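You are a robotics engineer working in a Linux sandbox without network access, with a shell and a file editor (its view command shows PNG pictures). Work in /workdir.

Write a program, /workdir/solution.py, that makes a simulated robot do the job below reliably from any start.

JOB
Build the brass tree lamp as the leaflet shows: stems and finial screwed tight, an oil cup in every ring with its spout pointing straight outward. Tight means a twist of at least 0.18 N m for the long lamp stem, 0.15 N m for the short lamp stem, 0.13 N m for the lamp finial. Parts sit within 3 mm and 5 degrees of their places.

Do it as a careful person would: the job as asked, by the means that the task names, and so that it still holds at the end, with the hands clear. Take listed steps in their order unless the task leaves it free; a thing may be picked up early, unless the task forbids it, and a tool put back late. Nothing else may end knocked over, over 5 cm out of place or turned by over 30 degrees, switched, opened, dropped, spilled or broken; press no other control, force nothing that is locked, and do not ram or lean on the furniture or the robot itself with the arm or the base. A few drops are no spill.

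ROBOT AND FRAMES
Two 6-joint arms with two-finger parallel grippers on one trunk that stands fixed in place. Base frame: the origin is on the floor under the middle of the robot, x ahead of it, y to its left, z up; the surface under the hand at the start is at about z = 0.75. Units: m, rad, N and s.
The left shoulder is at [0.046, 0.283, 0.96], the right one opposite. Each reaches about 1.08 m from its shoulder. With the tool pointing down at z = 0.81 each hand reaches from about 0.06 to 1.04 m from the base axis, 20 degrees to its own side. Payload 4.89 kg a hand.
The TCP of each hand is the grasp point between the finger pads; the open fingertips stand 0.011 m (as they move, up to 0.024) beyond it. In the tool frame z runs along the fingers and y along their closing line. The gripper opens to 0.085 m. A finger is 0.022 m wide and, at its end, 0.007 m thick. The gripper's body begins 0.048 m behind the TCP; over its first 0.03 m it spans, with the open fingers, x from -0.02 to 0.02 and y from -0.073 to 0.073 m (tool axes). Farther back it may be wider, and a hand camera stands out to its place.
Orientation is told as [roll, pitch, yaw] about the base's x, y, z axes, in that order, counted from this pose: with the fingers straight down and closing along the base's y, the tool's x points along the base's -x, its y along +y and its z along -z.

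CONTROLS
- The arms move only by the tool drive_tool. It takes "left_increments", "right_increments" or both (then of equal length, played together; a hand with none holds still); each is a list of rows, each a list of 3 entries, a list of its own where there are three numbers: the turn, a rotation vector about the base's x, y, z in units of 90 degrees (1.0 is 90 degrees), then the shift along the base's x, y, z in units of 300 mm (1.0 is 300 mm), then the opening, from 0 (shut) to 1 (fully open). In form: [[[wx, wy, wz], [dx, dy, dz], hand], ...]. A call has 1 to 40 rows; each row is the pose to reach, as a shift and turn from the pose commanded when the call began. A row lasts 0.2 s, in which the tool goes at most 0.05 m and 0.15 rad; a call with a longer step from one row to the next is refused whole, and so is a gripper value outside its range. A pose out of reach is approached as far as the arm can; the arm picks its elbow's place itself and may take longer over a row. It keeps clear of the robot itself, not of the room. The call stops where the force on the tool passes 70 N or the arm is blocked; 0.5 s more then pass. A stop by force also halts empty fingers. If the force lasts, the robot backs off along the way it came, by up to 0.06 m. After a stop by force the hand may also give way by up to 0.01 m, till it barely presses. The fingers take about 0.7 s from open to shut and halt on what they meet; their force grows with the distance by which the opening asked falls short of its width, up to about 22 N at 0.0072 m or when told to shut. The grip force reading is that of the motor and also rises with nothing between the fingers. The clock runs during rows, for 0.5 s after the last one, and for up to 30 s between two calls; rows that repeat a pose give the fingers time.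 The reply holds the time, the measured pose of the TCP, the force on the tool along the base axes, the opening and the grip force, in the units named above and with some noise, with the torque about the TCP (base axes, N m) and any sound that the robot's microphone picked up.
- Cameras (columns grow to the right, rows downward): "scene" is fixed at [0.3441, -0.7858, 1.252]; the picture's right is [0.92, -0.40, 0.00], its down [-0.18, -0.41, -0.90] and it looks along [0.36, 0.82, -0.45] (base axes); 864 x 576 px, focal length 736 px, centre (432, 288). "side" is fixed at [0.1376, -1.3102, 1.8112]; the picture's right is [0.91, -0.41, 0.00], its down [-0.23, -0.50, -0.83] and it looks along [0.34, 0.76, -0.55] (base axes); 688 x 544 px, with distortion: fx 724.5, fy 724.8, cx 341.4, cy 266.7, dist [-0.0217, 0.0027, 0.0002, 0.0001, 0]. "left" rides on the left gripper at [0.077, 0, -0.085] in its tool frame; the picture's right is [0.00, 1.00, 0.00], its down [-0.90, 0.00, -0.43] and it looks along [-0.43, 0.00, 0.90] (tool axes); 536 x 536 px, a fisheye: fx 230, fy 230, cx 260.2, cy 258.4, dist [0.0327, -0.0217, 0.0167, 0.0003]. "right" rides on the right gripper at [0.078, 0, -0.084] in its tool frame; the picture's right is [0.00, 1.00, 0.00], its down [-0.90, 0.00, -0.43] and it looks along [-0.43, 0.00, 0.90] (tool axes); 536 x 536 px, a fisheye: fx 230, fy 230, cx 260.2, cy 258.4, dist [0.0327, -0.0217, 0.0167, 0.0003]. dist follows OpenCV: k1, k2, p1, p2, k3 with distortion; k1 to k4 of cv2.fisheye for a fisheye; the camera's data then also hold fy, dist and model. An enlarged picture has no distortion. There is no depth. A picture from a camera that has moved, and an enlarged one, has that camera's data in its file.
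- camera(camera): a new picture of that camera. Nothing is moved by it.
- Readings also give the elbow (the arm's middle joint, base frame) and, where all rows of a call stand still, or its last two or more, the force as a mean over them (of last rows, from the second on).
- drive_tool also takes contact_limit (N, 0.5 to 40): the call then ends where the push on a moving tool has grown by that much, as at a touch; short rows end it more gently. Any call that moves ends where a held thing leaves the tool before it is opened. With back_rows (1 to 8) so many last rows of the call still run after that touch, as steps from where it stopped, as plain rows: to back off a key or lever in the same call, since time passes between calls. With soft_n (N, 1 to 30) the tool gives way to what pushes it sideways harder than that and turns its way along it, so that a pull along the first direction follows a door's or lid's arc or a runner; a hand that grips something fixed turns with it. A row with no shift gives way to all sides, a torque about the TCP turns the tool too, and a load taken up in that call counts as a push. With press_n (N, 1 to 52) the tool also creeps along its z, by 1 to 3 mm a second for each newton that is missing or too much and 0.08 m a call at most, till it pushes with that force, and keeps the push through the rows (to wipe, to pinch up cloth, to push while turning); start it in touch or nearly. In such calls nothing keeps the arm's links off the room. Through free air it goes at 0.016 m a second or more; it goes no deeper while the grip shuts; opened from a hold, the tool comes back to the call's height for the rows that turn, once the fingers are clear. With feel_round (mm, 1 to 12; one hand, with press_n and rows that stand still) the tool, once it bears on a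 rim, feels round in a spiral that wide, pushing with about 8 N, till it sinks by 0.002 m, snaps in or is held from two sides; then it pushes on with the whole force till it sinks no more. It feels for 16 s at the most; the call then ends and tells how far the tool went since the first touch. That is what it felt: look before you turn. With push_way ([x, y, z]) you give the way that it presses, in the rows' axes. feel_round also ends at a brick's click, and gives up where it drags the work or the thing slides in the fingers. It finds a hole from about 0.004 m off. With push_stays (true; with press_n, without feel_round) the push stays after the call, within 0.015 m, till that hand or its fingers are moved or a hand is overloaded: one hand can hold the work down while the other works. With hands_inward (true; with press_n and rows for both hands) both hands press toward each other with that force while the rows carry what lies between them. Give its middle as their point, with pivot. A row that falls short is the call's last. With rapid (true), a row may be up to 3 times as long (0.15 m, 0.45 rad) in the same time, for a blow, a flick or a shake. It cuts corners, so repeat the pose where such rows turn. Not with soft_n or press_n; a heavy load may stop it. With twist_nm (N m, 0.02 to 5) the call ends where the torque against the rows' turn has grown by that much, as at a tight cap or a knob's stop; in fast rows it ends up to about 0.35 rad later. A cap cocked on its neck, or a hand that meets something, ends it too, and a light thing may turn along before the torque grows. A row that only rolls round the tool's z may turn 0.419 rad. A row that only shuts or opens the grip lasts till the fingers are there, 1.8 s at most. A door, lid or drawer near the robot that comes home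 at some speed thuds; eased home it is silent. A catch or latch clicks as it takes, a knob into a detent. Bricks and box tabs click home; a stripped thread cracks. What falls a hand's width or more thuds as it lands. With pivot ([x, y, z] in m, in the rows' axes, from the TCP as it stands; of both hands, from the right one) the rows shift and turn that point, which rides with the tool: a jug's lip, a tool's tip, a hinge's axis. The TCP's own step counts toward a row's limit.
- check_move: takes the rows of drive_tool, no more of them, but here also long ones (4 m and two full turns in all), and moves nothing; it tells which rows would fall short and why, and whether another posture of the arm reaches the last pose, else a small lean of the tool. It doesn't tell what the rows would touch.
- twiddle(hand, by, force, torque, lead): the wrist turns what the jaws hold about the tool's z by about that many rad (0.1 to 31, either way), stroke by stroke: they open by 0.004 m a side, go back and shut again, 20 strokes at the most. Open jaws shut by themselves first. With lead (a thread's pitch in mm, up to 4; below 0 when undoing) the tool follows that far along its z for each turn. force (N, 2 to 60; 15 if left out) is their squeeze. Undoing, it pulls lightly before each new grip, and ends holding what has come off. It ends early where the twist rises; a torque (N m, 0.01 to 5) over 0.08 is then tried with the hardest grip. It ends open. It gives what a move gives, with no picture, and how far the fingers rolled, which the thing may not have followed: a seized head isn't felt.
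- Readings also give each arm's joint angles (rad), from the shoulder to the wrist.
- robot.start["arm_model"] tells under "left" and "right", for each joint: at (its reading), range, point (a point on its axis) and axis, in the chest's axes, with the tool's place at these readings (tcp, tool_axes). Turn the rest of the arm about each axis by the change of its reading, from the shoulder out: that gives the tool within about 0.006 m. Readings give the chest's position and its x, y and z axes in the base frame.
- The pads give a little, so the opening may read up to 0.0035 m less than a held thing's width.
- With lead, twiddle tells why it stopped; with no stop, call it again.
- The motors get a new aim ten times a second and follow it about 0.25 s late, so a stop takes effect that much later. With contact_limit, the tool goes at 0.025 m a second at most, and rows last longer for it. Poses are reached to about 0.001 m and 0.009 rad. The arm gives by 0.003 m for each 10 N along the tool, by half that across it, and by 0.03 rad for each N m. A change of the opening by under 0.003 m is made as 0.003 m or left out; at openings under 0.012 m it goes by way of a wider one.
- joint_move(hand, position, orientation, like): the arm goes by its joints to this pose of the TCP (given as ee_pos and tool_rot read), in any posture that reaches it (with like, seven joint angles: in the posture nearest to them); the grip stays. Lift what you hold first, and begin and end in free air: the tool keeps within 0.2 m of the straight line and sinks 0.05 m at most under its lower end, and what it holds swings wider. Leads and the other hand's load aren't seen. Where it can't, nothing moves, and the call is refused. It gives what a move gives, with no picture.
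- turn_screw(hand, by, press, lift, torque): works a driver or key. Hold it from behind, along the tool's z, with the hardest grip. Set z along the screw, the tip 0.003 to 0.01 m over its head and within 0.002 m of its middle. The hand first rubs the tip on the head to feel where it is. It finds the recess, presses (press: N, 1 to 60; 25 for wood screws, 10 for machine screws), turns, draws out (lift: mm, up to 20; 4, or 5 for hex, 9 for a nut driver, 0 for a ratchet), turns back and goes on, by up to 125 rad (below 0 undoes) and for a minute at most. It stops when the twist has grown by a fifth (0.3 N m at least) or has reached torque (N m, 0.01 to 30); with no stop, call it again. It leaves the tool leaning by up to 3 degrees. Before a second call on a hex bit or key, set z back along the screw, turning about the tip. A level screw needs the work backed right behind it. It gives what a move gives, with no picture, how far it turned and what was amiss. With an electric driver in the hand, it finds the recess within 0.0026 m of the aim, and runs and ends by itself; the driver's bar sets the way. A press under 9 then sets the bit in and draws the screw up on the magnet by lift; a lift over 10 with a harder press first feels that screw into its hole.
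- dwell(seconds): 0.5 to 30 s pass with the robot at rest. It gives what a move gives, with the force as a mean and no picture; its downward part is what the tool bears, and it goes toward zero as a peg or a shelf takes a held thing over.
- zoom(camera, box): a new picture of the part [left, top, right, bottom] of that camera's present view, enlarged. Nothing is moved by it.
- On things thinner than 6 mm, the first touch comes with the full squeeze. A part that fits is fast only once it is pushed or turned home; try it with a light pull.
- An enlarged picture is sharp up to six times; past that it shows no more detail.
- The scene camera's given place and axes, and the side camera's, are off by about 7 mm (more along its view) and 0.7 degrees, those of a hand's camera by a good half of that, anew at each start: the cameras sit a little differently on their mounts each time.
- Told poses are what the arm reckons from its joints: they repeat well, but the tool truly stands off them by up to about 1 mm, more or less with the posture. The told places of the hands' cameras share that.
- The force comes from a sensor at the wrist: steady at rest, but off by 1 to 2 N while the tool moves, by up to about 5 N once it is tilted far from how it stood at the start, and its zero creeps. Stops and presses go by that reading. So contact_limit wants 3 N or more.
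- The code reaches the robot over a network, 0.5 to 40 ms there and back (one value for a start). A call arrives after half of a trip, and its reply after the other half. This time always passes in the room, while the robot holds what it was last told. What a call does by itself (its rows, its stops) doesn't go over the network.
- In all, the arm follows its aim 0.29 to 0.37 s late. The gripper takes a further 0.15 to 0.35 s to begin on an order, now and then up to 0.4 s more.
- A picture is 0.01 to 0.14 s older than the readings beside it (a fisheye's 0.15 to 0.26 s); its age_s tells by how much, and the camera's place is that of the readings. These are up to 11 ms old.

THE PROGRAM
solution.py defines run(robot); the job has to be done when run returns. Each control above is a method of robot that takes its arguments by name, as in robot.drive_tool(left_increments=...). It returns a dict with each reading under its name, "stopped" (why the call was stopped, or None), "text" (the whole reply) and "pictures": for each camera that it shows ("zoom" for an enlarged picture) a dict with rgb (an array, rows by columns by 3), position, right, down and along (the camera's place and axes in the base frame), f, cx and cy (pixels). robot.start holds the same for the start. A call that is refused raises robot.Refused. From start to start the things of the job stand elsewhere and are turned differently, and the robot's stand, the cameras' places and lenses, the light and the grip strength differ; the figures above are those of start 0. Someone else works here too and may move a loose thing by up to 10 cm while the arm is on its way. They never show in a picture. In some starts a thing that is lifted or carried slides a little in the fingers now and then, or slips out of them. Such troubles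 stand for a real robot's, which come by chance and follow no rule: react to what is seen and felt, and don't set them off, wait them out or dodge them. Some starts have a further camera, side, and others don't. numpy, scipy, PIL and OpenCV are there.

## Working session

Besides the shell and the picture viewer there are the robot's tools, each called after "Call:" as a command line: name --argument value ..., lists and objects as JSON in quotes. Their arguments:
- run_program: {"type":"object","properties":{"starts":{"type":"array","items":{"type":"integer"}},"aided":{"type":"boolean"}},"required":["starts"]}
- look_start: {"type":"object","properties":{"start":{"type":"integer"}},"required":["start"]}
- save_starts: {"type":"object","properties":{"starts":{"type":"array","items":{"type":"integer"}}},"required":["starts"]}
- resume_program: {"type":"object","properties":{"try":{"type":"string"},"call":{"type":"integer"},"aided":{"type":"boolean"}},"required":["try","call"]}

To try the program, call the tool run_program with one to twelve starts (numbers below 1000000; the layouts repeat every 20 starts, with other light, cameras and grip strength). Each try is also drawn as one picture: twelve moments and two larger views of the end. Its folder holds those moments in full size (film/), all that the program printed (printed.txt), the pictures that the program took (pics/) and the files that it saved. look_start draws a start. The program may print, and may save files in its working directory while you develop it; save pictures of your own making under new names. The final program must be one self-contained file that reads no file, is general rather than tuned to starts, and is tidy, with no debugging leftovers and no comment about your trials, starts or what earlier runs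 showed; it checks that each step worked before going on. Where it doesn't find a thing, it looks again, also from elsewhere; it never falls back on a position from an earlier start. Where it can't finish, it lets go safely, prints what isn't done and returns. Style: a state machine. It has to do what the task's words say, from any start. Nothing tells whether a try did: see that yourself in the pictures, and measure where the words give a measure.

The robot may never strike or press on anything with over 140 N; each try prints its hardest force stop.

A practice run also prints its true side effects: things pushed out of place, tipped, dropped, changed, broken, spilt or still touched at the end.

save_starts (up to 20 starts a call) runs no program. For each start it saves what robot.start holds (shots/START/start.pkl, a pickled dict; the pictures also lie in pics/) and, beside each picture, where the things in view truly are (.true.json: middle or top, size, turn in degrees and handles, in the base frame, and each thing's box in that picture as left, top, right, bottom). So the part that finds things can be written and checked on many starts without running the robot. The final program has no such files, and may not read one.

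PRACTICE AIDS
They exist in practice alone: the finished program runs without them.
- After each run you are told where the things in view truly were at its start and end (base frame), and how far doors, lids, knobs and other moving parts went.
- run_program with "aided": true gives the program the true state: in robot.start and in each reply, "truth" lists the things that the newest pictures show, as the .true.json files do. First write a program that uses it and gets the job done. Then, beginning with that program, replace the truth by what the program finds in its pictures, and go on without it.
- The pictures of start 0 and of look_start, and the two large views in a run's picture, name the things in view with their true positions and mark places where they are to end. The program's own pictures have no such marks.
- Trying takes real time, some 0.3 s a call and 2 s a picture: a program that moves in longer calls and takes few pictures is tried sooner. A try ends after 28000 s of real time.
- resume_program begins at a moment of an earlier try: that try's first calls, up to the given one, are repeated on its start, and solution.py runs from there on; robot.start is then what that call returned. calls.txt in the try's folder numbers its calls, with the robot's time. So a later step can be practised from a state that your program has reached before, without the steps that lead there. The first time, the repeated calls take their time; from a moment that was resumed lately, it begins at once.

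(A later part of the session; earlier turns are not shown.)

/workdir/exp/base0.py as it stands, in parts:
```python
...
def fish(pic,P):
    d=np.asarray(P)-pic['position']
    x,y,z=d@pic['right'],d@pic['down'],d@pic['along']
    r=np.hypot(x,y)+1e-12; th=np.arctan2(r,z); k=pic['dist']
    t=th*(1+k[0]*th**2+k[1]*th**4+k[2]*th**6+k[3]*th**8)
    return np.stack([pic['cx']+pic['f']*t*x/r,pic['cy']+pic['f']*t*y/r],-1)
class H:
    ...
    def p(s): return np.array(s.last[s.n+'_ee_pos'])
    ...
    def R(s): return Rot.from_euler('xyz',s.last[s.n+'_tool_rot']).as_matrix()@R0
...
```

View /workdir/v/a.png

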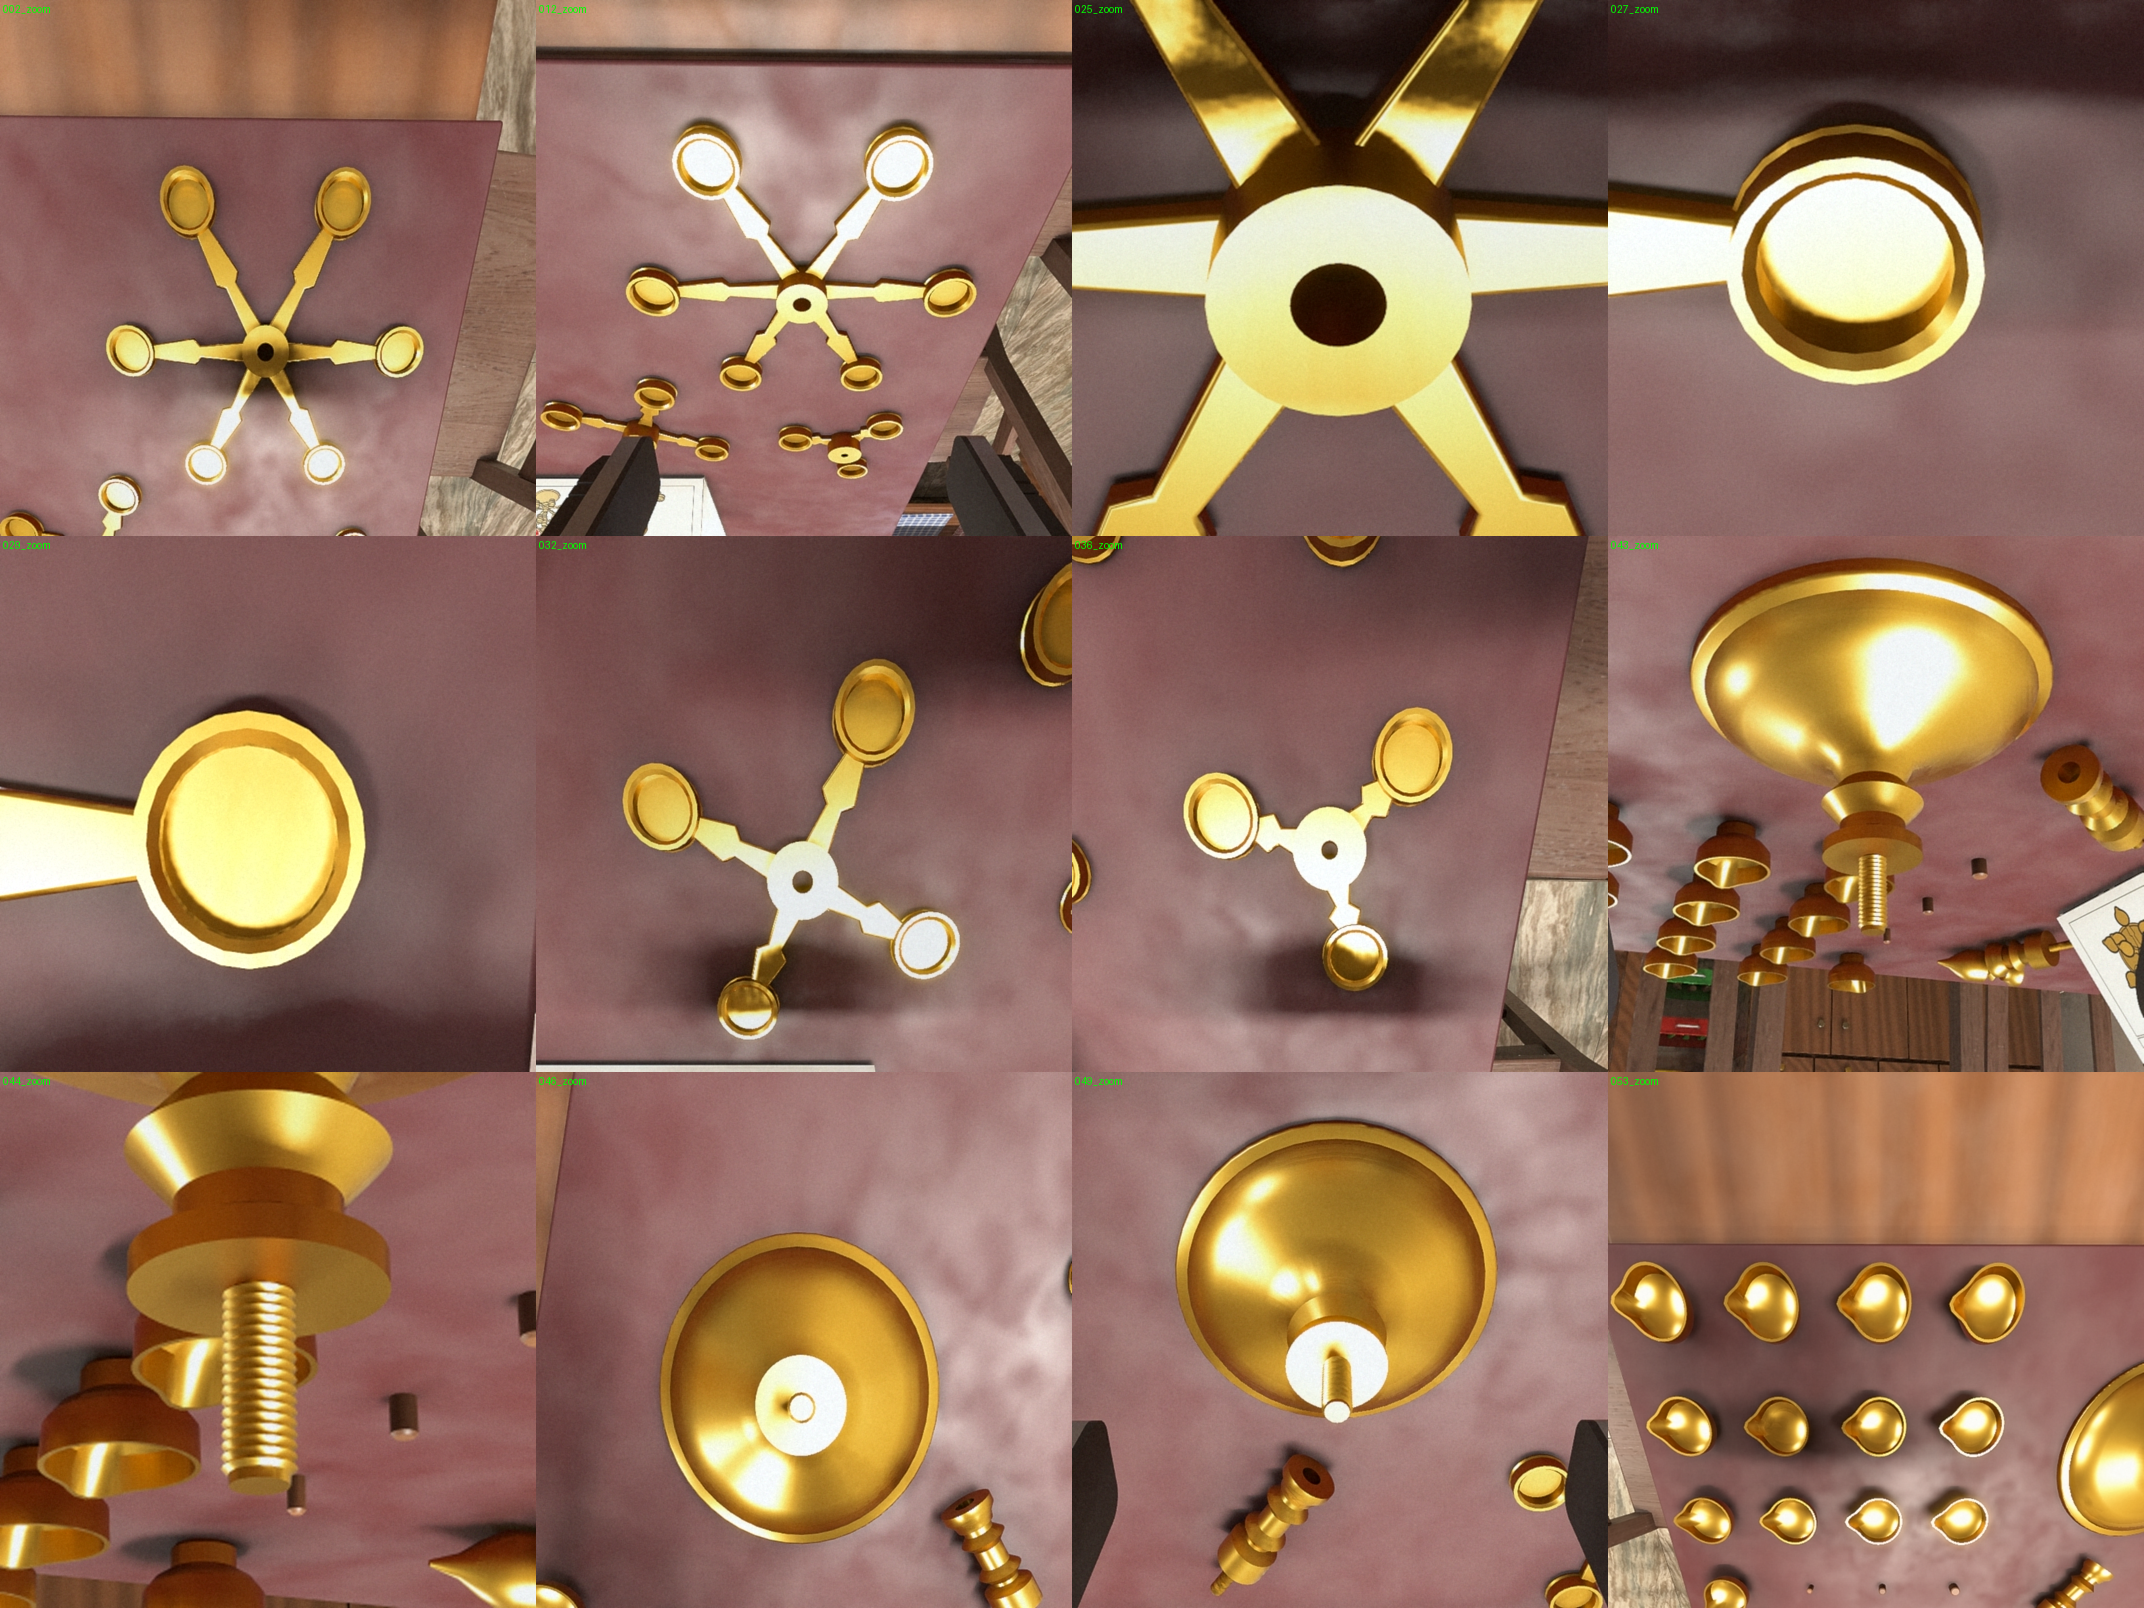

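```bash
cd /workdir; cp runs/005_start0/log.pkl exp/log5.pkl; cat > exp/rect.py <<'EOF'
import numpy as np,cv2,pickle
def proj(p,P):
    d=P-p['position'];z=d@p['along']
    return np.stack([p['cx']+p['f']*(d@p['right'])/z,p['cy']+p['f']*(d@p['down'])/z],-1)
def rect(p,c,u,v,w,h,s=10,grid=5):
    c=np.array(c,float);u=np.array(u,float);v=np.array(v,float)
    a=(np.arange(int(w*s))-w*s/2)/s/1000;b=-(np.arange(int(h*s))-h*s/2)/s/1000
    P=c+a[None,:,None]*u+b[:,None,None]*v
    uv=proj(p,P).astype(np.float32)-.5
    im=cv2.remap(p['rgb'],uv[...,0],uv[...,1],cv2.INTER_CUBIC)
    o=im.copy()
    if grid:
        for k in range(-int(w/2//grid),int(w/2//grid)+1):
            x=int(w*s/2+k*grid*s);cv2.line(o,(x,0),(x,im.shape[0]),(0,255,255),1);cv2.putText(im,str(k*grid),(x+1,10),0,.33,(255,255,255))
        for k in range(-int(h/2//grid),int(h/2//grid)+1):
            y=int(h*s/2-k*grid*s);cv2.line(o,(0,y),(im.shape[1],y),(0,255,255),1);cv2.putText(im,str(k*grid),(1,y-1),0,.33,(255,255,255))
        im=cv2.addWeighted(im,.7,o,.3,0)
    return im
def save(ims,cols,out='v/a.png'):
    w=max(i.shape[1] for i in ims);h=max(i.shape[0] for i in ims)
    M=np.zeros((h*((len(ims)+cols-1)//cols),w*cols,3),np.uint8)
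    for k,i in enumerate(ims): M[k//cols*h:k//cols*h+i.shape[0],k%cols*w:k%cols*w+i.shape[1]]=i
    cv2.imwrite(out,M[...,::-1])
EOF
python3 - <<'EOF'
import sys;sys.path.insert(0,'exp')
from rect import *
L=pickle.load(open('exp/log5.pkl','rb'))
l=L['left'];r=L['right']
X,Y,Z=np.eye(3)
ims=[rect(r[9]['pic'],[.649,-.182,.785],-Y,X,64,64),rect(r[10]['pic'],[.575,-.182,.772],-Y,Z,64,64),rect(l[11]['pic'],[.65,.445,.768],-Y,X,64,64),
rect(r[11]['pic'],[.80,.01,.772],-Y,X,128,128,5,10),rect(r[12]['pic'],[.89,-.23,.772],-Y,X,128,128,5,10),rect(l[0]['pic'],[.65,.40,.764],-Y,X,128,128,5,10)]
save(ims,3)
EOF
```

```text
(no output)
```

View /workdir/v/a.png

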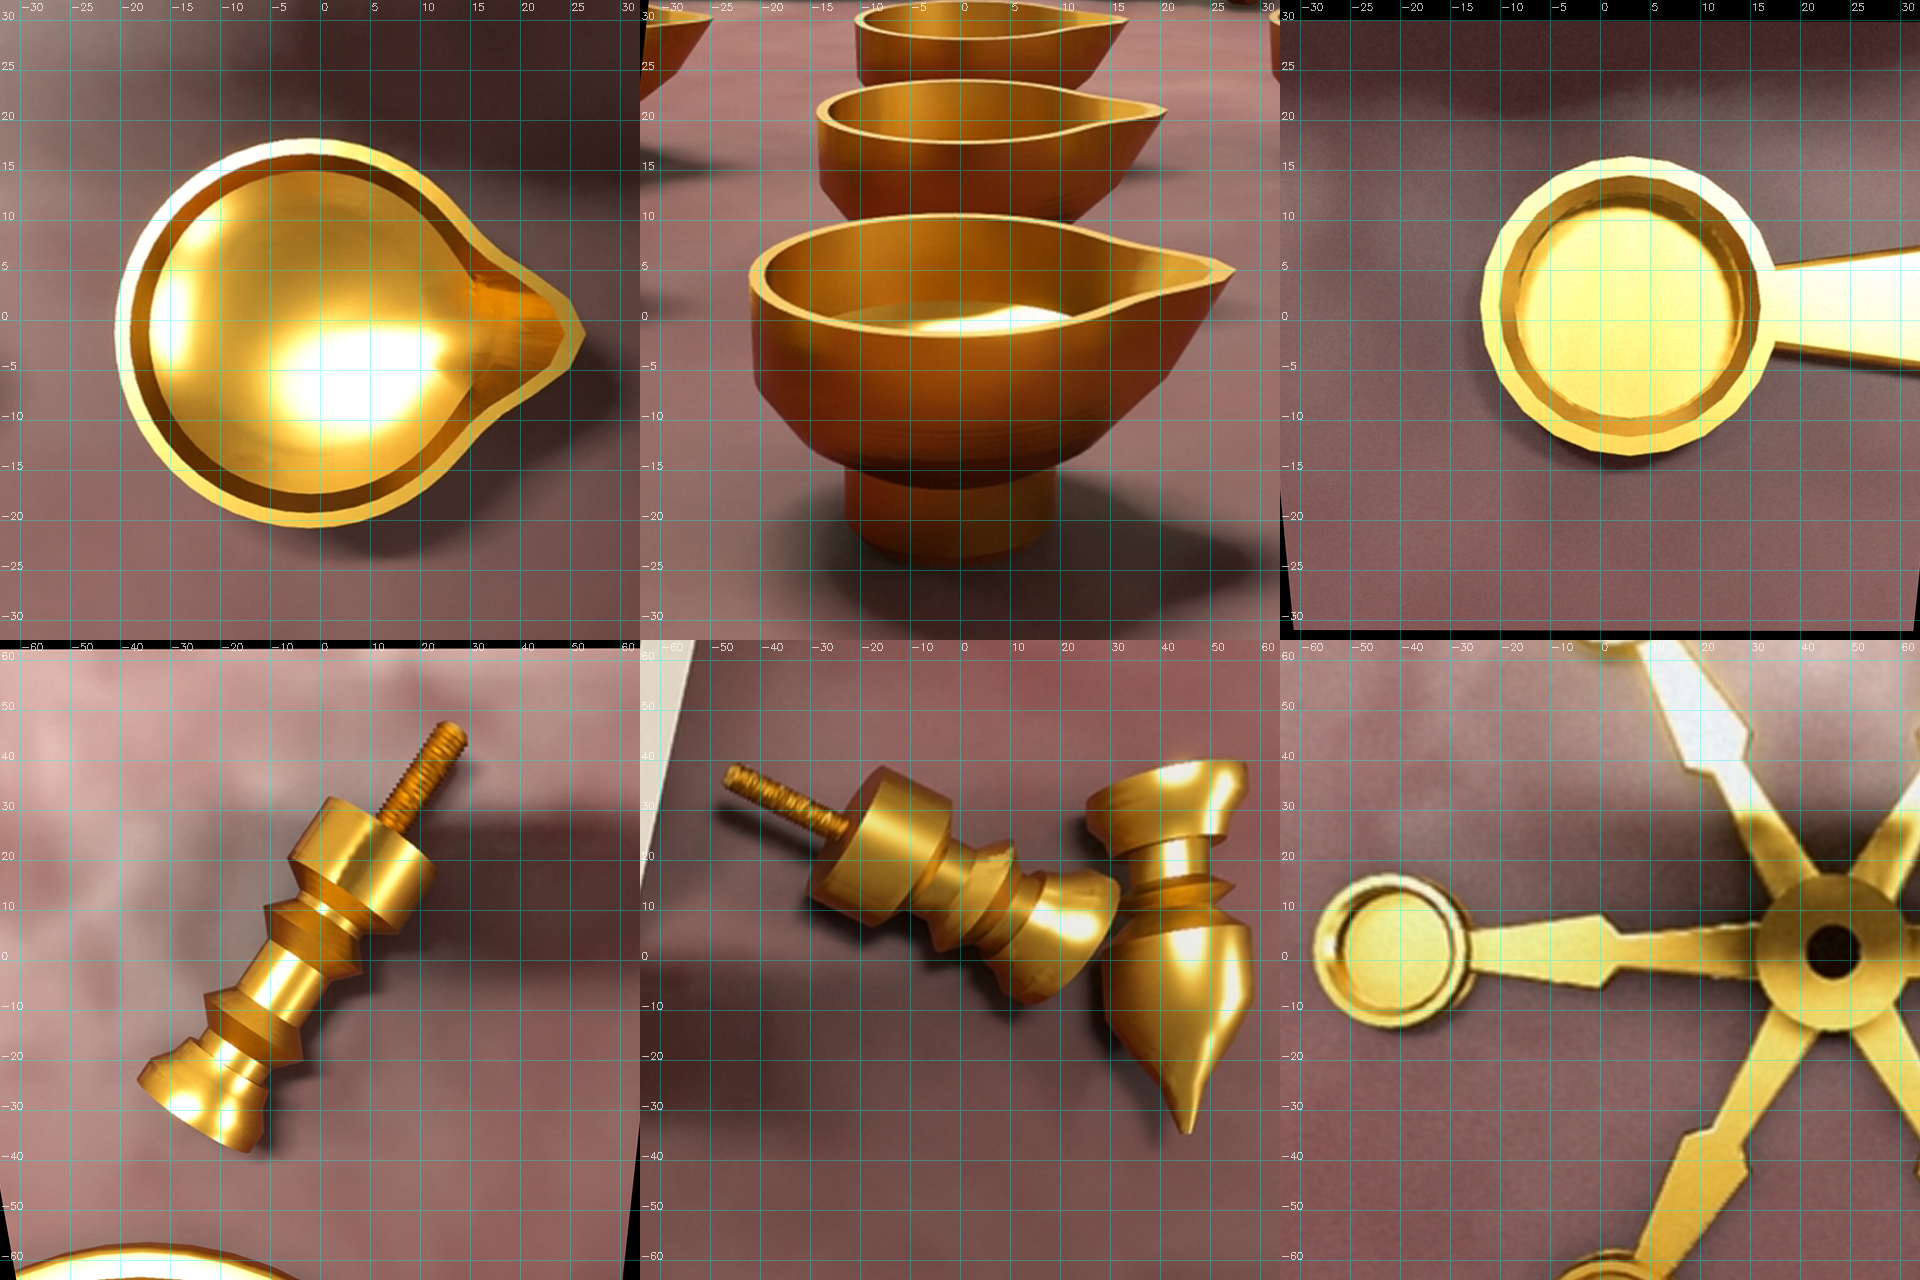

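```bash
cd /workdir; cat > src/00_head.py <<'EOF'
"""Builds the brass tree lamp in the leaflet's order.

The parts are found by fitting their known shapes to the hand cameras' pictures.
run() steps through a state machine; each state checks its own result.
"""
import math

import cv2
import numpy as np
from scipy.spatial.transform import Rotation

MM = 1e-3
DEG = math.pi / 180
X, Y, Z = np.eye(3)


# ---------------------------------------------------------------- geometry

def rot(vector):
    return Rotation.from_rotvec(vector).as_matrix()


def rotvec(matrix):
    return Rotation.from_matrix(matrix).as_rotvec()


def unit(v):
    return v / (np.linalg.norm(v, axis=-1, keepdims=True) + 1e-15)


def wrap(angle, period=2 * math.pi):
    return (angle + period / 2) % period - period / 2


def heading(angle):
    return np.array([math.cos(angle), math.sin(angle), 0.0])


def bearing(v):
    return math.atan2(v[1], v[0])


def angle_between(a, b):
    return math.atan2(np.linalg.norm(np.cross(a, b)), a @ b)


def swing(a, b):
    """The smallest rotation that takes the direction a to b."""
    return rot(unit(np.cross(a, b)) * angle_between(a, b))


class Pose:
    """A rigid placement: rotation R and position p."""

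    def __init__(self, R=np.eye(3), p=(0, 0, 0)):
        self.R, self.p = np.array(R, float), np.array(p, float)

    def __matmul__(self, other):
        return Pose(self.R @ other.R, self.R @ other.p + self.p)

    def __call__(self, points):
        return np.asarray(points) @ self.R.T + self.p

    def inv(self):
        return Pose(self.R.T, -self.R.T @ self.p)

    def shifted(self, step):
        return Pose(self.R, self.p + step)

    def turned(self, vector, about=None):
        about = self.p if about is None else about
        turn = rot(vector)
        return Pose(turn @ self.R, about + turn @ (self.p - about))

    @property
    def axis(self):
        return self.R[:, 2]

    @property
    def yaw(self):
        return bearing(self.R[:, 0])

    @property
    def tilt(self):
        return angle_between(self.axis, Z)


def upright(p, yaw=0.0):
    return Pose(rot(Z * yaw), p)

EOF
cat > src/10_shape.py <<'EOF'

# ---------------------------------------------------------------- shapes

def lathe(profile, sides=36, at=(0, 0)):
    """Rings of points of a turned body; the profile is (radius, height) in mm, bottom first."""
    r, z = np.array(profile, float).T
    a = np.arange(sides) * 2 * math.pi / sides
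    return np.stack([at[0] + np.outer(r, np.cos(a)), at[1] + np.outer(r, np.sin(a)),
                     np.outer(z, np.ones(sides))], -1) * MM


def prism(outline, bottom, top):
    """Rings of points of a flat piece with this anticlockwise outline, in mm."""
    outline = np.array(outline, float)
    spine = outline * [1, 0] + [0, outline[:, 1].mean()]
    layers = ((spine, bottom), (outline, bottom), (outline, top), (spine, top))
    return np.array([np.column_stack([xy, np.full(len(xy), z)]) for xy, z in layers]) * MM


class Shape:
    """A mesh made of lofts, with points along its edges to be matched against pictures."""

    def __init__(self, lofts, crease=38 * DEG, spacing=1.2 * MM):
        ends, normals, triangles, first = [], [], [], 0
        for loft in lofts:
            index = first + np.arange(loft.shape[0] * loft.shape[1]).reshape(loft.shape[:2])
            first += index.size
            beside, after = np.roll(index, -1, 1), np.roll(loft, -1, 1)
            normal = unit(np.cross(after[1:] - loft[:-1], loft[1:] - after[:-1]) / MM ** 2)
            ends += [np.stack([index[1:-1], beside[1:-1]], -1), np.stack([index[:-1], index[1:]], -1)]
            normals += [np.stack([normal[:-1], normal[1:]], 2), np.stack([np.roll(normal, 1, 1), normal], 2)]
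            triangles += [np.stack([index[:-1], beside[:-1], beside[1:]], -1),
                          np.stack([index[:-1], beside[1:], index[1:]], -1)]
        self.vertices = np.concatenate([loft.reshape(-1, 3) for loft in lofts])
        self.triangles = np.concatenate([t.reshape(-1, 3) for t in triangles])
        ends = np.concatenate([e.reshape(-1, 2) for e in ends])
        normals = np.concatenate([n.reshape(-1, 2, 3) for n in normals])
        run = self.vertices[ends[:, 1]] - self.vertices[ends[:, 0]]
        length = np.linalg.norm(run, axis=1)
        real = (length > 0.05 * MM) & (np.linalg.norm(normals, axis=2).min(1) > 0.5)
        count = np.where(real, np.maximum(1, np.round(length / spacing)), 0).astype(int)
        edge = np.repeat(np.arange(len(ends)), count)
        self.ends = ends[edge]
        self.along = (np.arange(len(edge)) - (np.cumsum(count) - count)[edge] + 0.5) / count[edge]
        self.points = self.vertices[self.ends[:, 0]] + run[edge] * self.along[:, None]
        self.tangents, self.normals = unit(run[edge]), normals[edge]
        self.sharp = (self.normals[:, 0] * self.normals[:, 1]).sum(1) < math.cos(crease)
        self.middle = (self.vertices.min(0) + self.vertices.max(0)) / 2
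        self.radius = np.linalg.norm(self.vertices - self.middle, axis=1).max()

    def edges_facing(self, eye):
        """Indices of the creases and outline points that face an eye at this place."""
        front = np.einsum('nkj,nj->nk', self.normals, eye - self.points) > 0
        return np.flatnonzero((front[:, 0] != front[:, 1]) | (self.sharp & front[:, 0]))


class Body:
    """A shape at a pose."""

    def __init__(self, shape, pose):
        self.shape, self.pose = shape, pose

    @property
    def middle(self):
        return self.pose(self.shape.middle)

    def at(self, pose):
        return Body(self.shape, pose)

EOF
cat > src/20_fit.py <<'EOF'

# ---------------------------------------------------------------- pictures and fitting

class Picture:
    """An undistorted picture, with the pose of the tool that took it."""

    def __init__(self, data, tool, mount, blockers=()):
        self.tool, self.camera, self.blockers = tool, tool @ mount, list(blockers)
        self.f, self.centre = data['f'], np.array([data['cx'], data['cy']]) - 0.5
        self.rgb = cv2.GaussianBlur(data['rgb'].astype(np.float32), (0, 0), 0.9)
        self.size = np.array(self.rgb.shape[1::-1])
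        red, green, blue = cv2.split(self.rgb)
        channels = cv2.merge([(red + green + blue) / 3, green - blue, 0.6 * (red - green)])
        gain = 160 / (60 + cv2.GaussianBlur(self.rgb.mean(2), (0, 0), 3))[..., None]
        self.slopes = [cv2.Sobel(channels, cv2.CV_32F, dx, 1 - dx) / 8 * gain for dx in (1, 0)]
        self.nearness_maps = {}

    def project(self, points, camera=None):
        camera = camera or self.camera
        local = (points - camera.p) @ camera.R
        return self.centre + self.f * local[..., :2] / np.maximum(local[..., 2:], 1e-4)

    def holds(self, pixels, margin=3):
        return ((pixels > margin) & (pixels < self.size - 1 - margin)).all(-1)

    def pixels_per_metre(self, point):
        return self.f / max((point - self.camera.p) @ self.camera.axis, 0.02)

    def front_faces(self, body):
        """The body's triangles that face the camera: corner pixels and inverse depths."""
        world = body.pose(body.shape.vertices)
        depth = ((world - self.camera.p) @ self.camera.axis)[body.shape.triangles]
        corners = self.project(world)[body.shape.triangles]
        front = (cross2(corners[:, 1] - corners[:, 0], corners[:, 2] - corners[:, 0]) < -1e-3)
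        front &= (depth.min(1) > 0.01) & (corners.max(1) > 0).all(1) & (corners.min(1) < self.size).all(1)
        return corners[front], 1 / depth[front]

    def hidden(self, points, bodies):
        """Which points lie behind one of the bodies or the hand's own fingers."""
        pixels, depth = self.project(points), (points - self.camera.p) @ self.camera.axis
        result = np.zeros(len(points), bool)
        for body in list(bodies) + self.blockers:
            corners, nearness = self.front_faces(body)
            if not len(corners):
                continue
            low, high = corners.min(1), corners.max(1)
            near = np.flatnonzero(~result & (pixels > low.min(0)).all(1) & (pixels < high.max(0)).all(1))
            u, v = pixels[near, :1], pixels[near, 1:]
            i, j = np.nonzero((u > low[:, 0]) & (u < high[:, 0]) & (v > low[:, 1]) & (v < high[:, 1]))
            spokes = corners[j] - pixels[near[i]][:, None]
            share = cross2(np.roll(spokes, -1, 1), np.roll(spokes, -2, 1))
            share /= share.sum(1, keepdims=True)
            covers = (share > -1e-6).all(1) & ((share * nearness[j]).sum(1) > 1 / (depth[near[i]] - 0.5 * MM))
            result[near[i[covers]]] = True
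        return result

    def visible_edges(self, body, others=(), most=900):
        """Indices of the body's edge points that this picture should show."""
        index = body.shape.edges_facing(body.pose.inv()(self.camera.p))
        index = index[self.holds(self.project(body.pose(body.shape.points[index])))]
        if len(index) > most:
            index = index[np.linspace(0, len(index) - 1, most).astype(int)]
        return index[~self.hidden(body.pose(body.shape.points[index]), [body, *others])]

    def edge_pixels(self, body, index):
        """Pixels of these edge points, and the edges' normals in the picture."""
        points, tangents = body.shape.points[index], body.shape.tangents[index]
        pixels = self.project(body.pose(points))
        run = unit(self.project(body.pose(points + 0.1 * MM * tangents)) - pixels)
        return pixels, np.column_stack([run[:, 1], -run[:, 0]])

    def find_edges(self, pixels, normals, reach):
        """For each pixel the step along its normal to the likeliest edge, and that edge's weight."""
        steps = np.arange(-math.ceil(reach) - 1, math.ceil(reach) + 2)
        grid = (pixels[:, None] + steps[:, None] * normals[:, None]).astype(np.float32)
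        gx, gy = (cv2.remap(s, grid, None, cv2.INTER_LINEAR) for s in self.slopes)
        nx, ny = normals[:, 0, None, None], normals[:, 1, None, None]
        across = np.linalg.norm(gx * nx + gy * ny, axis=2)
        aslant = np.linalg.norm(gx * ny - gy * nx, axis=2)[:, 1:-1]
        before, here, after = across[:, :-2], across[:, 1:-1], across[:, 2:]
        peak = (here >= before) & (here > after) & (here > 3) & (aslant < 0.55 * here)
        weight = peak * here / (here + 8)
        best = np.argmax(weight / (1 + (2 * steps[1:-1] / reach) ** 2), 1)
        row = np.arange(len(pixels))
        a, b, c = before[row, best], here[row, best], after[row, best]
        fraction = np.clip(0.5 * (a - c) / np.minimum(a - 2 * b + c, -1e-6), -0.5, 0.5)
        return steps[1:-1][best] + fraction, weight[row, best]

    def nearness(self, width):
        """For each of twelve edge directions, a map of how near each pixel is to such an edge."""
        width = max(1, round(width))
        if width not in self.nearness_maps:
            gx, gy = self.slopes
            xx, xy, yy = (gx * gx).sum(2), (gx * gy).sum(2), (gy * gy).sum(2)
            direction, strength = 0.5 * np.arctan2(2 * xy, xx - yy), np.sqrt(np.hypot(2 * xy, xx - yy))
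            v, u = np.indices(strength.shape, np.float32)
            du, dv = np.cos(direction), np.sin(direction)
            crest = strength > 4.5
            for side in (-1, 1):
                crest &= strength >= cv2.remap(strength, u + side * du, v + side * dv, cv2.INTER_LINEAR)
            maps = []
            for k in range(12):
                blank = ~(crest & (np.abs(wrap(direction - k * math.pi / 12, math.pi)) < 17 * DEG))
                distance = cv2.distanceTransform(blank.astype(np.uint8), cv2.DIST_L2, 3)
                maps.append(1 / (1 + (np.minimum(distance, 1e3) / width) ** 2))
            self.nearness_maps[width] = np.pad(np.array(maps), ((0, 0), (1, 1), (1, 1)))
        return self.nearness_maps[width]


def cross2(a, b):
    return a[..., 0] * b[..., 1] - a[..., 1] * b[..., 0]


def slide(pictures, body, shifts, width, others=()):
    """How well the body's edges match the pictures after each of these shifts, from 0 to 1."""
    total, count = np.zeros(len(shifts)), 0
    for picture in pictures:
        index = picture.visible_edges(body, others, most=350)
        normals = picture.edge_pixels(body, index)[1]
        direction = np.round(np.arctan2(normals[:, 1], normals[:, 0]) * 12 / math.pi).astype(int) % 12
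        pixels = picture.project(body.pose(body.shape.points[index]) + shifts[:, None])
        u, v = np.moveaxis(np.clip(np.round(pixels).astype(int) + 1, 0, picture.size + 1), -1, 0)
        total += picture.nearness(width * picture.pixels_per_metre(body.middle))[direction, v, u].sum(1)
        count += len(index)
    return total / max(count, 30)


def lattice(directions, reach, step):
    ticks = np.arange(-round(reach / step), round(reach / step) + 1) * step
    return np.stack(np.meshgrid(*[ticks] * len(directions)), -1).reshape(-1, len(directions)) @ np.array(directions)


def search(pictures, body, poses, shifts, width, others=()):
    """The body at the best of these poses and shifts."""
    scores = np.array([slide(pictures, body.at(pose), shifts, width, others) for pose in poses])
    i, j = np.unravel_index(np.argmax(scores), scores.shape)
    return body.at(poses[i].shifted(shifts[j]))


def adjust(pictures, arrange, spread, reaches, others=()):
    """Robust least squares of edge distances.

    arrange(x) gives the bodies and the camera's mount (None to keep it) for the parameters x,
    which start at zero and are expected within spread. reaches are the search widths in metres.
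    """
    spread = np.asarray(spread, float)
    x = np.zeros(len(spread))
    for reach in reaches:
        bodies, mount = arrange(x)
        matches = []
        for picture in pictures:
            picture.camera = picture.tool @ mount if mount else picture.camera
            for k, body in enumerate(bodies):
                index = picture.visible_edges(body, bodies[:k] + bodies[k + 1:] + list(others))
                if len(index) > 5:
                    pixels, normals = picture.edge_pixels(body, index)
                    width = max(2.0, reach * picture.pixels_per_metre(body.middle))
                    step, weight = picture.find_edges(pixels, normals, width)
                    matches.append((picture, k, index, normals, (pixels * normals).sum(1) + step, weight, width))
        if not matches:
            break

        def misses(x):
            bodies, mount = arrange(x)
            return np.concatenate([
                (picture.project(bodies[k].pose(bodies[k].shape.points[index]), mount and picture.tool @ mount)
                 * normals).sum(1) - goal for picture, k, index, normals, goal, _, _ in matches])

        weight = np.concatenate([m[5] for m in matches])
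        scale = np.concatenate([np.full(len(m[5]), m[6] / 3) for m in matches])
        miss = misses(x)
        slope = np.column_stack([(misses(x + d) - miss) / 0.01 for d in np.diag(0.01 * spread)])
        step = np.zeros(len(x))
        for _ in range(6):
            trust = weight / (1 + ((miss + slope @ step) / scale) ** 2) ** 2 / (4 * scale) ** 2
            step = -np.linalg.solve(slope.T * trust @ slope + np.eye(len(x)), slope.T * trust @ miss + x / spread)
        x = x + step * spread
    return x


def agreement(pictures, body, others=()):
    """The share of the body's visible edge points that lie on an edge in the pictures."""
    hits = []
    for picture in pictures:
        index = picture.visible_edges(body, others)
        if len(index):
            step, weight = picture.find_edges(*picture.edge_pixels(body, index), 3.0)
            limit = max(1.2, 0.25 * MM * picture.pixels_per_metre(body.middle))
            hits += list((weight > 0) & (np.abs(step) < limit))
    return sum(hits) / max(len(hits), 40)


REACHES = np.array([2, 1.5, 1, 0.7, 0.5, 0.4]) * MM


def refine(pictures, body, spread, others=(), reaches=REACHES, about=None):
    """The body at its best pose nearby. spread: three shifts and three turns, in the base's axes."""
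    about = body.middle if about is None else about
    spread = np.array(spread, float)
    free = np.flatnonzero(spread)

    def arrange(x):
        change = np.zeros(6)
        change[free] = x
        return [body.at(body.pose.turned(change[3:], about).shifted(change[:3]))], None

    return arrange(adjust(pictures, arrange, spread[free], reaches, others))[0][0]

EOF
cat > exp/dev.py <<'EOF'
import glob,pickle,sys,time
sys.path.insert(0,'/workdir/exp')
import rect
for _f in sorted(glob.glob('/workdir/src/*.py')):
    exec(compile(open(_f).read(),_f,'exec'))
NOM=Pose(np.array([[0,1,0],[-0.90286,0,-0.42993],[-0.42993,0,0.90286]]).T,[0.0769,0,-0.0843])
def oldpic(e,mount=NOM,ee=False):
    p=e['pic'];C=Rotation.from_matrix(np.stack([p['right'],p['down'],p['along']],1)).as_matrix()
    tool=Pose(C,p['position'])@NOM.inv()
    if ee: tool=Pose(tool.R,e['p'])
    P=Picture(p,tool,mount);P.raw=p['rgb'];return P
def overlay(P,bodies,others=(),s=1,crop=None,txt=''):
    im=cv2.resize(np.clip(getattr(P,'raw',P.rgb),0,255).astype(np.uint8),None,fx=s,fy=s,interpolation=cv2.INTER_CUBIC)
    for k,b in enumerate(bodies):
        idx=P.visible_edges(b,list(bodies[:k])+list(bodies[k+1:])+list(others),most=3000)
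        if not len(idx): continue
        px,n=P.edge_pixels(b,idx);st,w=P.find_edges(px,n,3.)
        lim=max(1.2,0.25*MM*P.pixels_per_metre(b.middle))
        for q,a,c in zip(px,st,w):
            cv2.circle(im,tuple(np.round(((q+.5)*s-.5)*16).astype(int)),14,(0,160,0) if c>0 and abs(a)<lim else (0,60,255),-1,cv2.LINE_AA,4)
    if txt: cv2.putText(im,txt,(4,14),0,.5,(0,255,255),1)
    return im
def aspic(P):
    C=P.camera
    return dict(position=C.p,right=C.R[:,0],down=C.R[:,1],along=C.R[:,2],f=P.f,cx=P.centre[0]+.5,cy=P.centre[1]+.5,rgb=P.raw)
def morph(shape,lofts):
    import copy
    s=copy.copy(shape);V=np.concatenate([l.reshape(-1,3) for l in lofts]);s.vertices=V
    s.points=V[s.ends[:,0]]*(1-s.along[:,None])+V[s.ends[:,1]]*s.along[:,None];return s
np.set_printoptions(precision=3,suppress=True,linewidth=160)
EOF
cat > exp/m1.py <<'EOF'
exec(open('/workdir/exp/dev.py').read())
L=pickle.load(open('exp/log5.pkl','rb'))
def tier(n,R,hole,q):
    hr,hh,ro,rc,ri,rh,rch,rf=q
    lofts=[lathe([(hole,8),(hole,0),(hr,0),(hr,hh),(hole,hh),(hole,8)],48)]
    for k in range(n):
        a=2*math.pi*k/n
        lofts.append(lathe([(0,0),(ro,0),(ro,rh),(rc,rh),(ri,rch),(ri,rf),(0,rf)],24,(R*math.cos(a),R*math.sin(a))))
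    return lofts
q0=np.array([15,16,15,13,11,10,8,3.]);
for ee in (False,True):
  pics=[oldpic(e,ee=ee) for e in L['left'][:12]]
  S=Shape(tier(6,89,5.5,q0))
  b=Body(S,upright([.65,.355,.759],math.pi/2))
  # per-picture lock, then common mount
  pts=[]
  for P in pics[:9]:
    bb=search([P],b,[b.pose],lattice([X,Y],8*MM,1*MM),1*MM)
    bb=refine([P],bb,[.01,.01,.01,.02,.02,.02])
    pts.append(bb)
  from scipy.optimize import least_squares
  K=np.array([[.09,0,0],[-.09,0,0],[0,.09,0],[0,-.09,0]])
  def f(x):
    m=NOM@Pose(rot(x[3:6]),x[:3]);o=upright(b.pose.p+x[6:9],b.pose.yaw+x[9])
    return np.concatenate([(P.project(o(K),P.tool@m)-P.project(bb.pose(K))).ravel() for P,bb in zip(pics,pts)])
  r=least_squares(f,np.zeros(10));x0=r.x;print(x0*1000,np.std(r.fun))
  def arrange(x):
    y=x[:10]+x0
    return [Body(morph(S,tier(6,89+x[10],5.5+x[11],q0+x[12:])),upright(b.pose.p+y[6:9],b.pose.yaw+y[9]))],NOM@Pose(rot(y[3:6]),y[:3])
  t=time.time()
  x=adjust(pics,arrange,[.01]*10+[1]*10,list(REACHES)+[.4*MM]*3)
  bs,m=arrange(x)
  for P in pics:P.camera=P.tool@m
  print(time.time()-t,(x[:10]+x0)*1000,89+x[10],5.5+x[11],q0+x[12:],np.array([agreement([P],bs[0]) for P in pics]))
  if not ee:
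    rect.save([overlay(pics[i],bs) for i in (0,4,6,9,10,11)],3)
    pickle.dump((m.R,m.p,bs[0].pose.p),open('exp/left5.pkl','wb'))
EOF
python3 exp/m1.py
```

```text
[-0.488 -1.742 -2.11  -0.557  5.142  2.511 -0.953 -0.751 -0.467 -1.097] 1.030554716390334
0.924046516418457 [-1.611 -1.805 -2.304 -0.862  9.825  1.666 -1.002 -0.661 -0.049 -0.665] 87.92274878108432 5.343880828034421 [14.984 16.038 15.122 13.142 11.461  9.466  8.342  3.147] [0.809 0.782 0.755 0.811 0.758 0.793 0.77  0.771 0.746 0.793 0.805 0.667]
[ 0.672  1.348 -1.171 10.428  0.179  4.647 -0.47  -0.18  -1.08  -4.845] 0.7357100054819662
0.9479274749755859 [-1.157 -1.689 -2.317 -0.362  8.268  1.16  -0.416 -0.135 -0.474 -1.107] 88.04914863708571 5.358666550262684 [14.991 16.292 15.139 13.155 11.489  9.471  8.284  3.026] [0.799 0.799 0.752 0.821 0.76  0.802 0.753 0.772 0.744 0.796 0.824 0.404]
```

View /workdir/v/a.png

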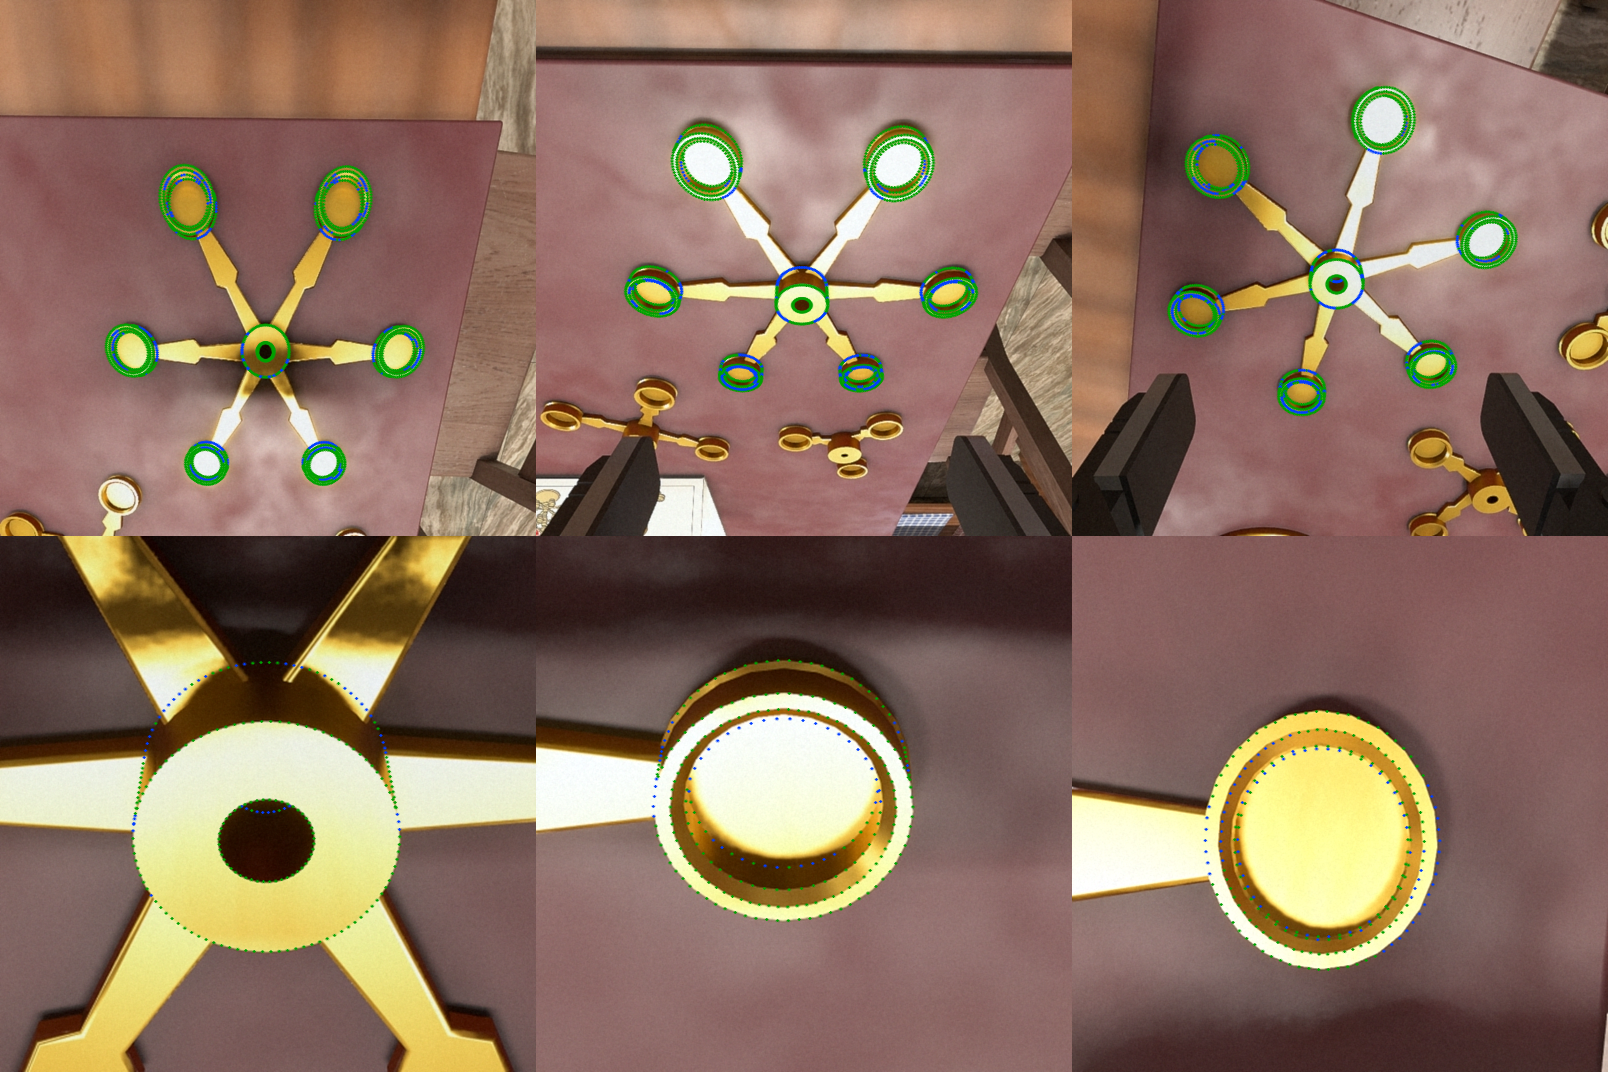

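```bash
cd /workdir; cat > exp/m2.py <<'EOF'
exec(open('/workdir/exp/dev.py').read())
from scipy.optimize import least_squares
L=pickle.load(open('exp/log5.pkl','rb'))
def cup(q):
    R,Ri,H,zc,rb,zb,rf,zf,tip,w,lift,rin,zin,low=q
    prof=[(0,0),(rf,0),(rf,zf),(rb,zb),(R,zc),(R,H),(Ri,H),(rin,zin),(9,11),(0,10)]
    share=np.array([0,0,0,0,low,1,1,low,0,0])[:,None]
    l=lathe(prof,48);a=wrap(np.arange(48)*2*math.pi/48)
    bump=np.exp(-(a/w)**2)
    l[...,:2]*=(1+tip*share*bump)[...,None]; l[...,2]+=lift*MM*(share==1)*bump
    return [l]
q0=np.array([20,18.3,25,17,13,9,10,7,.43,.3,.5,16.6,17.5,.4]);sp=np.array([1,1,1,1,1,1,1,1,.05,.05,1,1,1,.2])
S=Shape(cup(q0),crease=50*DEG)
pics=[oldpic(e) for e in L['right'][:11]]
cups=[Body(S,upright([.575+.074*i,-.109+.0045-.075*j,.759],-math.pi/2)) for i in range(3) for j in range(3)]
obs=[]
for P in pics:
    for k,b in enumerate(cups):
        if P.holds(P.project(b.middle),40):
            bb=search([P],b,[b.pose],lattice(P.camera.R.T[:2],8*MM,1*MM),1*MM)
            bb=refine([P],bb,[.01,.01,.01,0,0,.02])
            if agreement([P],bb)>.4: obs.append((P,k,P.project(bb.pose([0,0,.025]))))
def f(x):
    m=NOM@Pose(rot(x[3:6]),x[:3])
    return np.concatenate([P.project(cups[k].pose([0,0,.025])+x[6:9],P.tool@m)-u for P,k,u in obs])
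r=least_squares(f,np.zeros(9),loss='soft_l1');x0=r.x;print(x0*1000,np.median(abs(r.fun)),len(obs))
n=len(cups)
def arrange(x):
    y=x[:6]+x0[:6];s=morph(S,cup(q0+x[7+3*n:]))
    return [Body(s,upright(b.pose.p+x0[6:9]+[x[7+3*k],x[8+3*k],x[6]],b.pose.yaw+x[9+3*k])) for k,b in enumerate(cups)],NOM@Pose(rot(y[3:6]),y[:3])
x=adjust(pics,arrange,[.01]*7+[.002,.002,.02]*n+list(sp),list(REACHES)+[.4*MM]*5)
bs,m=arrange(x)
for P in pics:P.camera=P.tool@m
print((x[:6]+x0[:6])*1000,q0+x[7+3*n:]);print(np.array([list(b.pose.p*1000)+[b.pose.yaw/DEG] for b in bs]))
for P in pics:
    c=P.camera.R
    y=adjust([P],lambda y:([b.at(b.pose.shifted(c@y)) for b in bs],None),[.002]*3,REACHES[2:]);print(y*1000,end=' ')
pickle.dump((m.R,m.p,bs[0].pose.p),open('exp/right5.pkl','wb'))
X_=aspic(pics[9]);c=bs[4].pose.p
ims=[overlay(pics[i],bs) for i in (9,10)]+[rect.rect(X_,c+[0,-.005,.025],-Y,X,56,56,10)]
R,p,o=pickle.load(open('exp/left5.pkl','rb'));ml=Pose(R,p)
lp=[oldpic(e,ml) for e in L['left']]
P=lp[17];c=np.array([.669,.0493,.759]);d=unit((P.camera.p-c)*[1,1,0])
ims+=[rect.rect(aspic(P),c+[0,0,.075],np.cross(Z,d),Z,56,56,10),rect.rect(aspic(lp[16]),c+[0.0,0,.04]+np.cross(Z,d)*.04,np.cross(Z,d),Z,112,112,5,10)]
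ims+=[rect.rect(aspic(lp[0]),o+[0,.05,.006],Y,-X,112,112,5,10)]
rect.save(ims,3)
EOF
python3 exp/m2.py
```

```text
[ 0.956  5.834 -7.466 -4.408 -0.531 -2.277  1.299 -0.476  1.643] 0.1752526436493156 85
[ 0.913  5.901 -7.207 -3.942 -0.06  -3.256] [20.75  18.713 25.295 17.28  13.58   8.556 10.218  7.034  0.413  0.306  0.027 16.793 17.477  0.305]
[[ 576.306 -105.198  760.29   -89.874]
 [ 576.383 -180.087  760.29   -89.881]
 [ 576.475 -255.035  760.29   -89.904]
 [ 650.207 -105.11   760.29   -90.03 ]
 [ 650.261 -180.007  760.29   -89.972]
 [ 650.341 -254.966  760.29   -89.911]
 [ 724.161 -105.029  760.29   -90.034]
 [ 724.228 -179.956  760.29   -89.988]
 [ 724.284 -254.923  760.29   -89.907]]
[0.122 0.016 0.217] [-0.05  -0.035  0.082] [ 0.099 -0.094  0.074] [ 0.01   0.07  -0.255] [ 0.12   0.042 -0.173] [-0.049 -0.062  0.11 ] [0.007 0.156 0.125] [-0.115  0.048 -0.227] [-0.065 -0.106  0.107] [ 0.019  0.097 -0.254] [0.262 0.002 0.006] 
```

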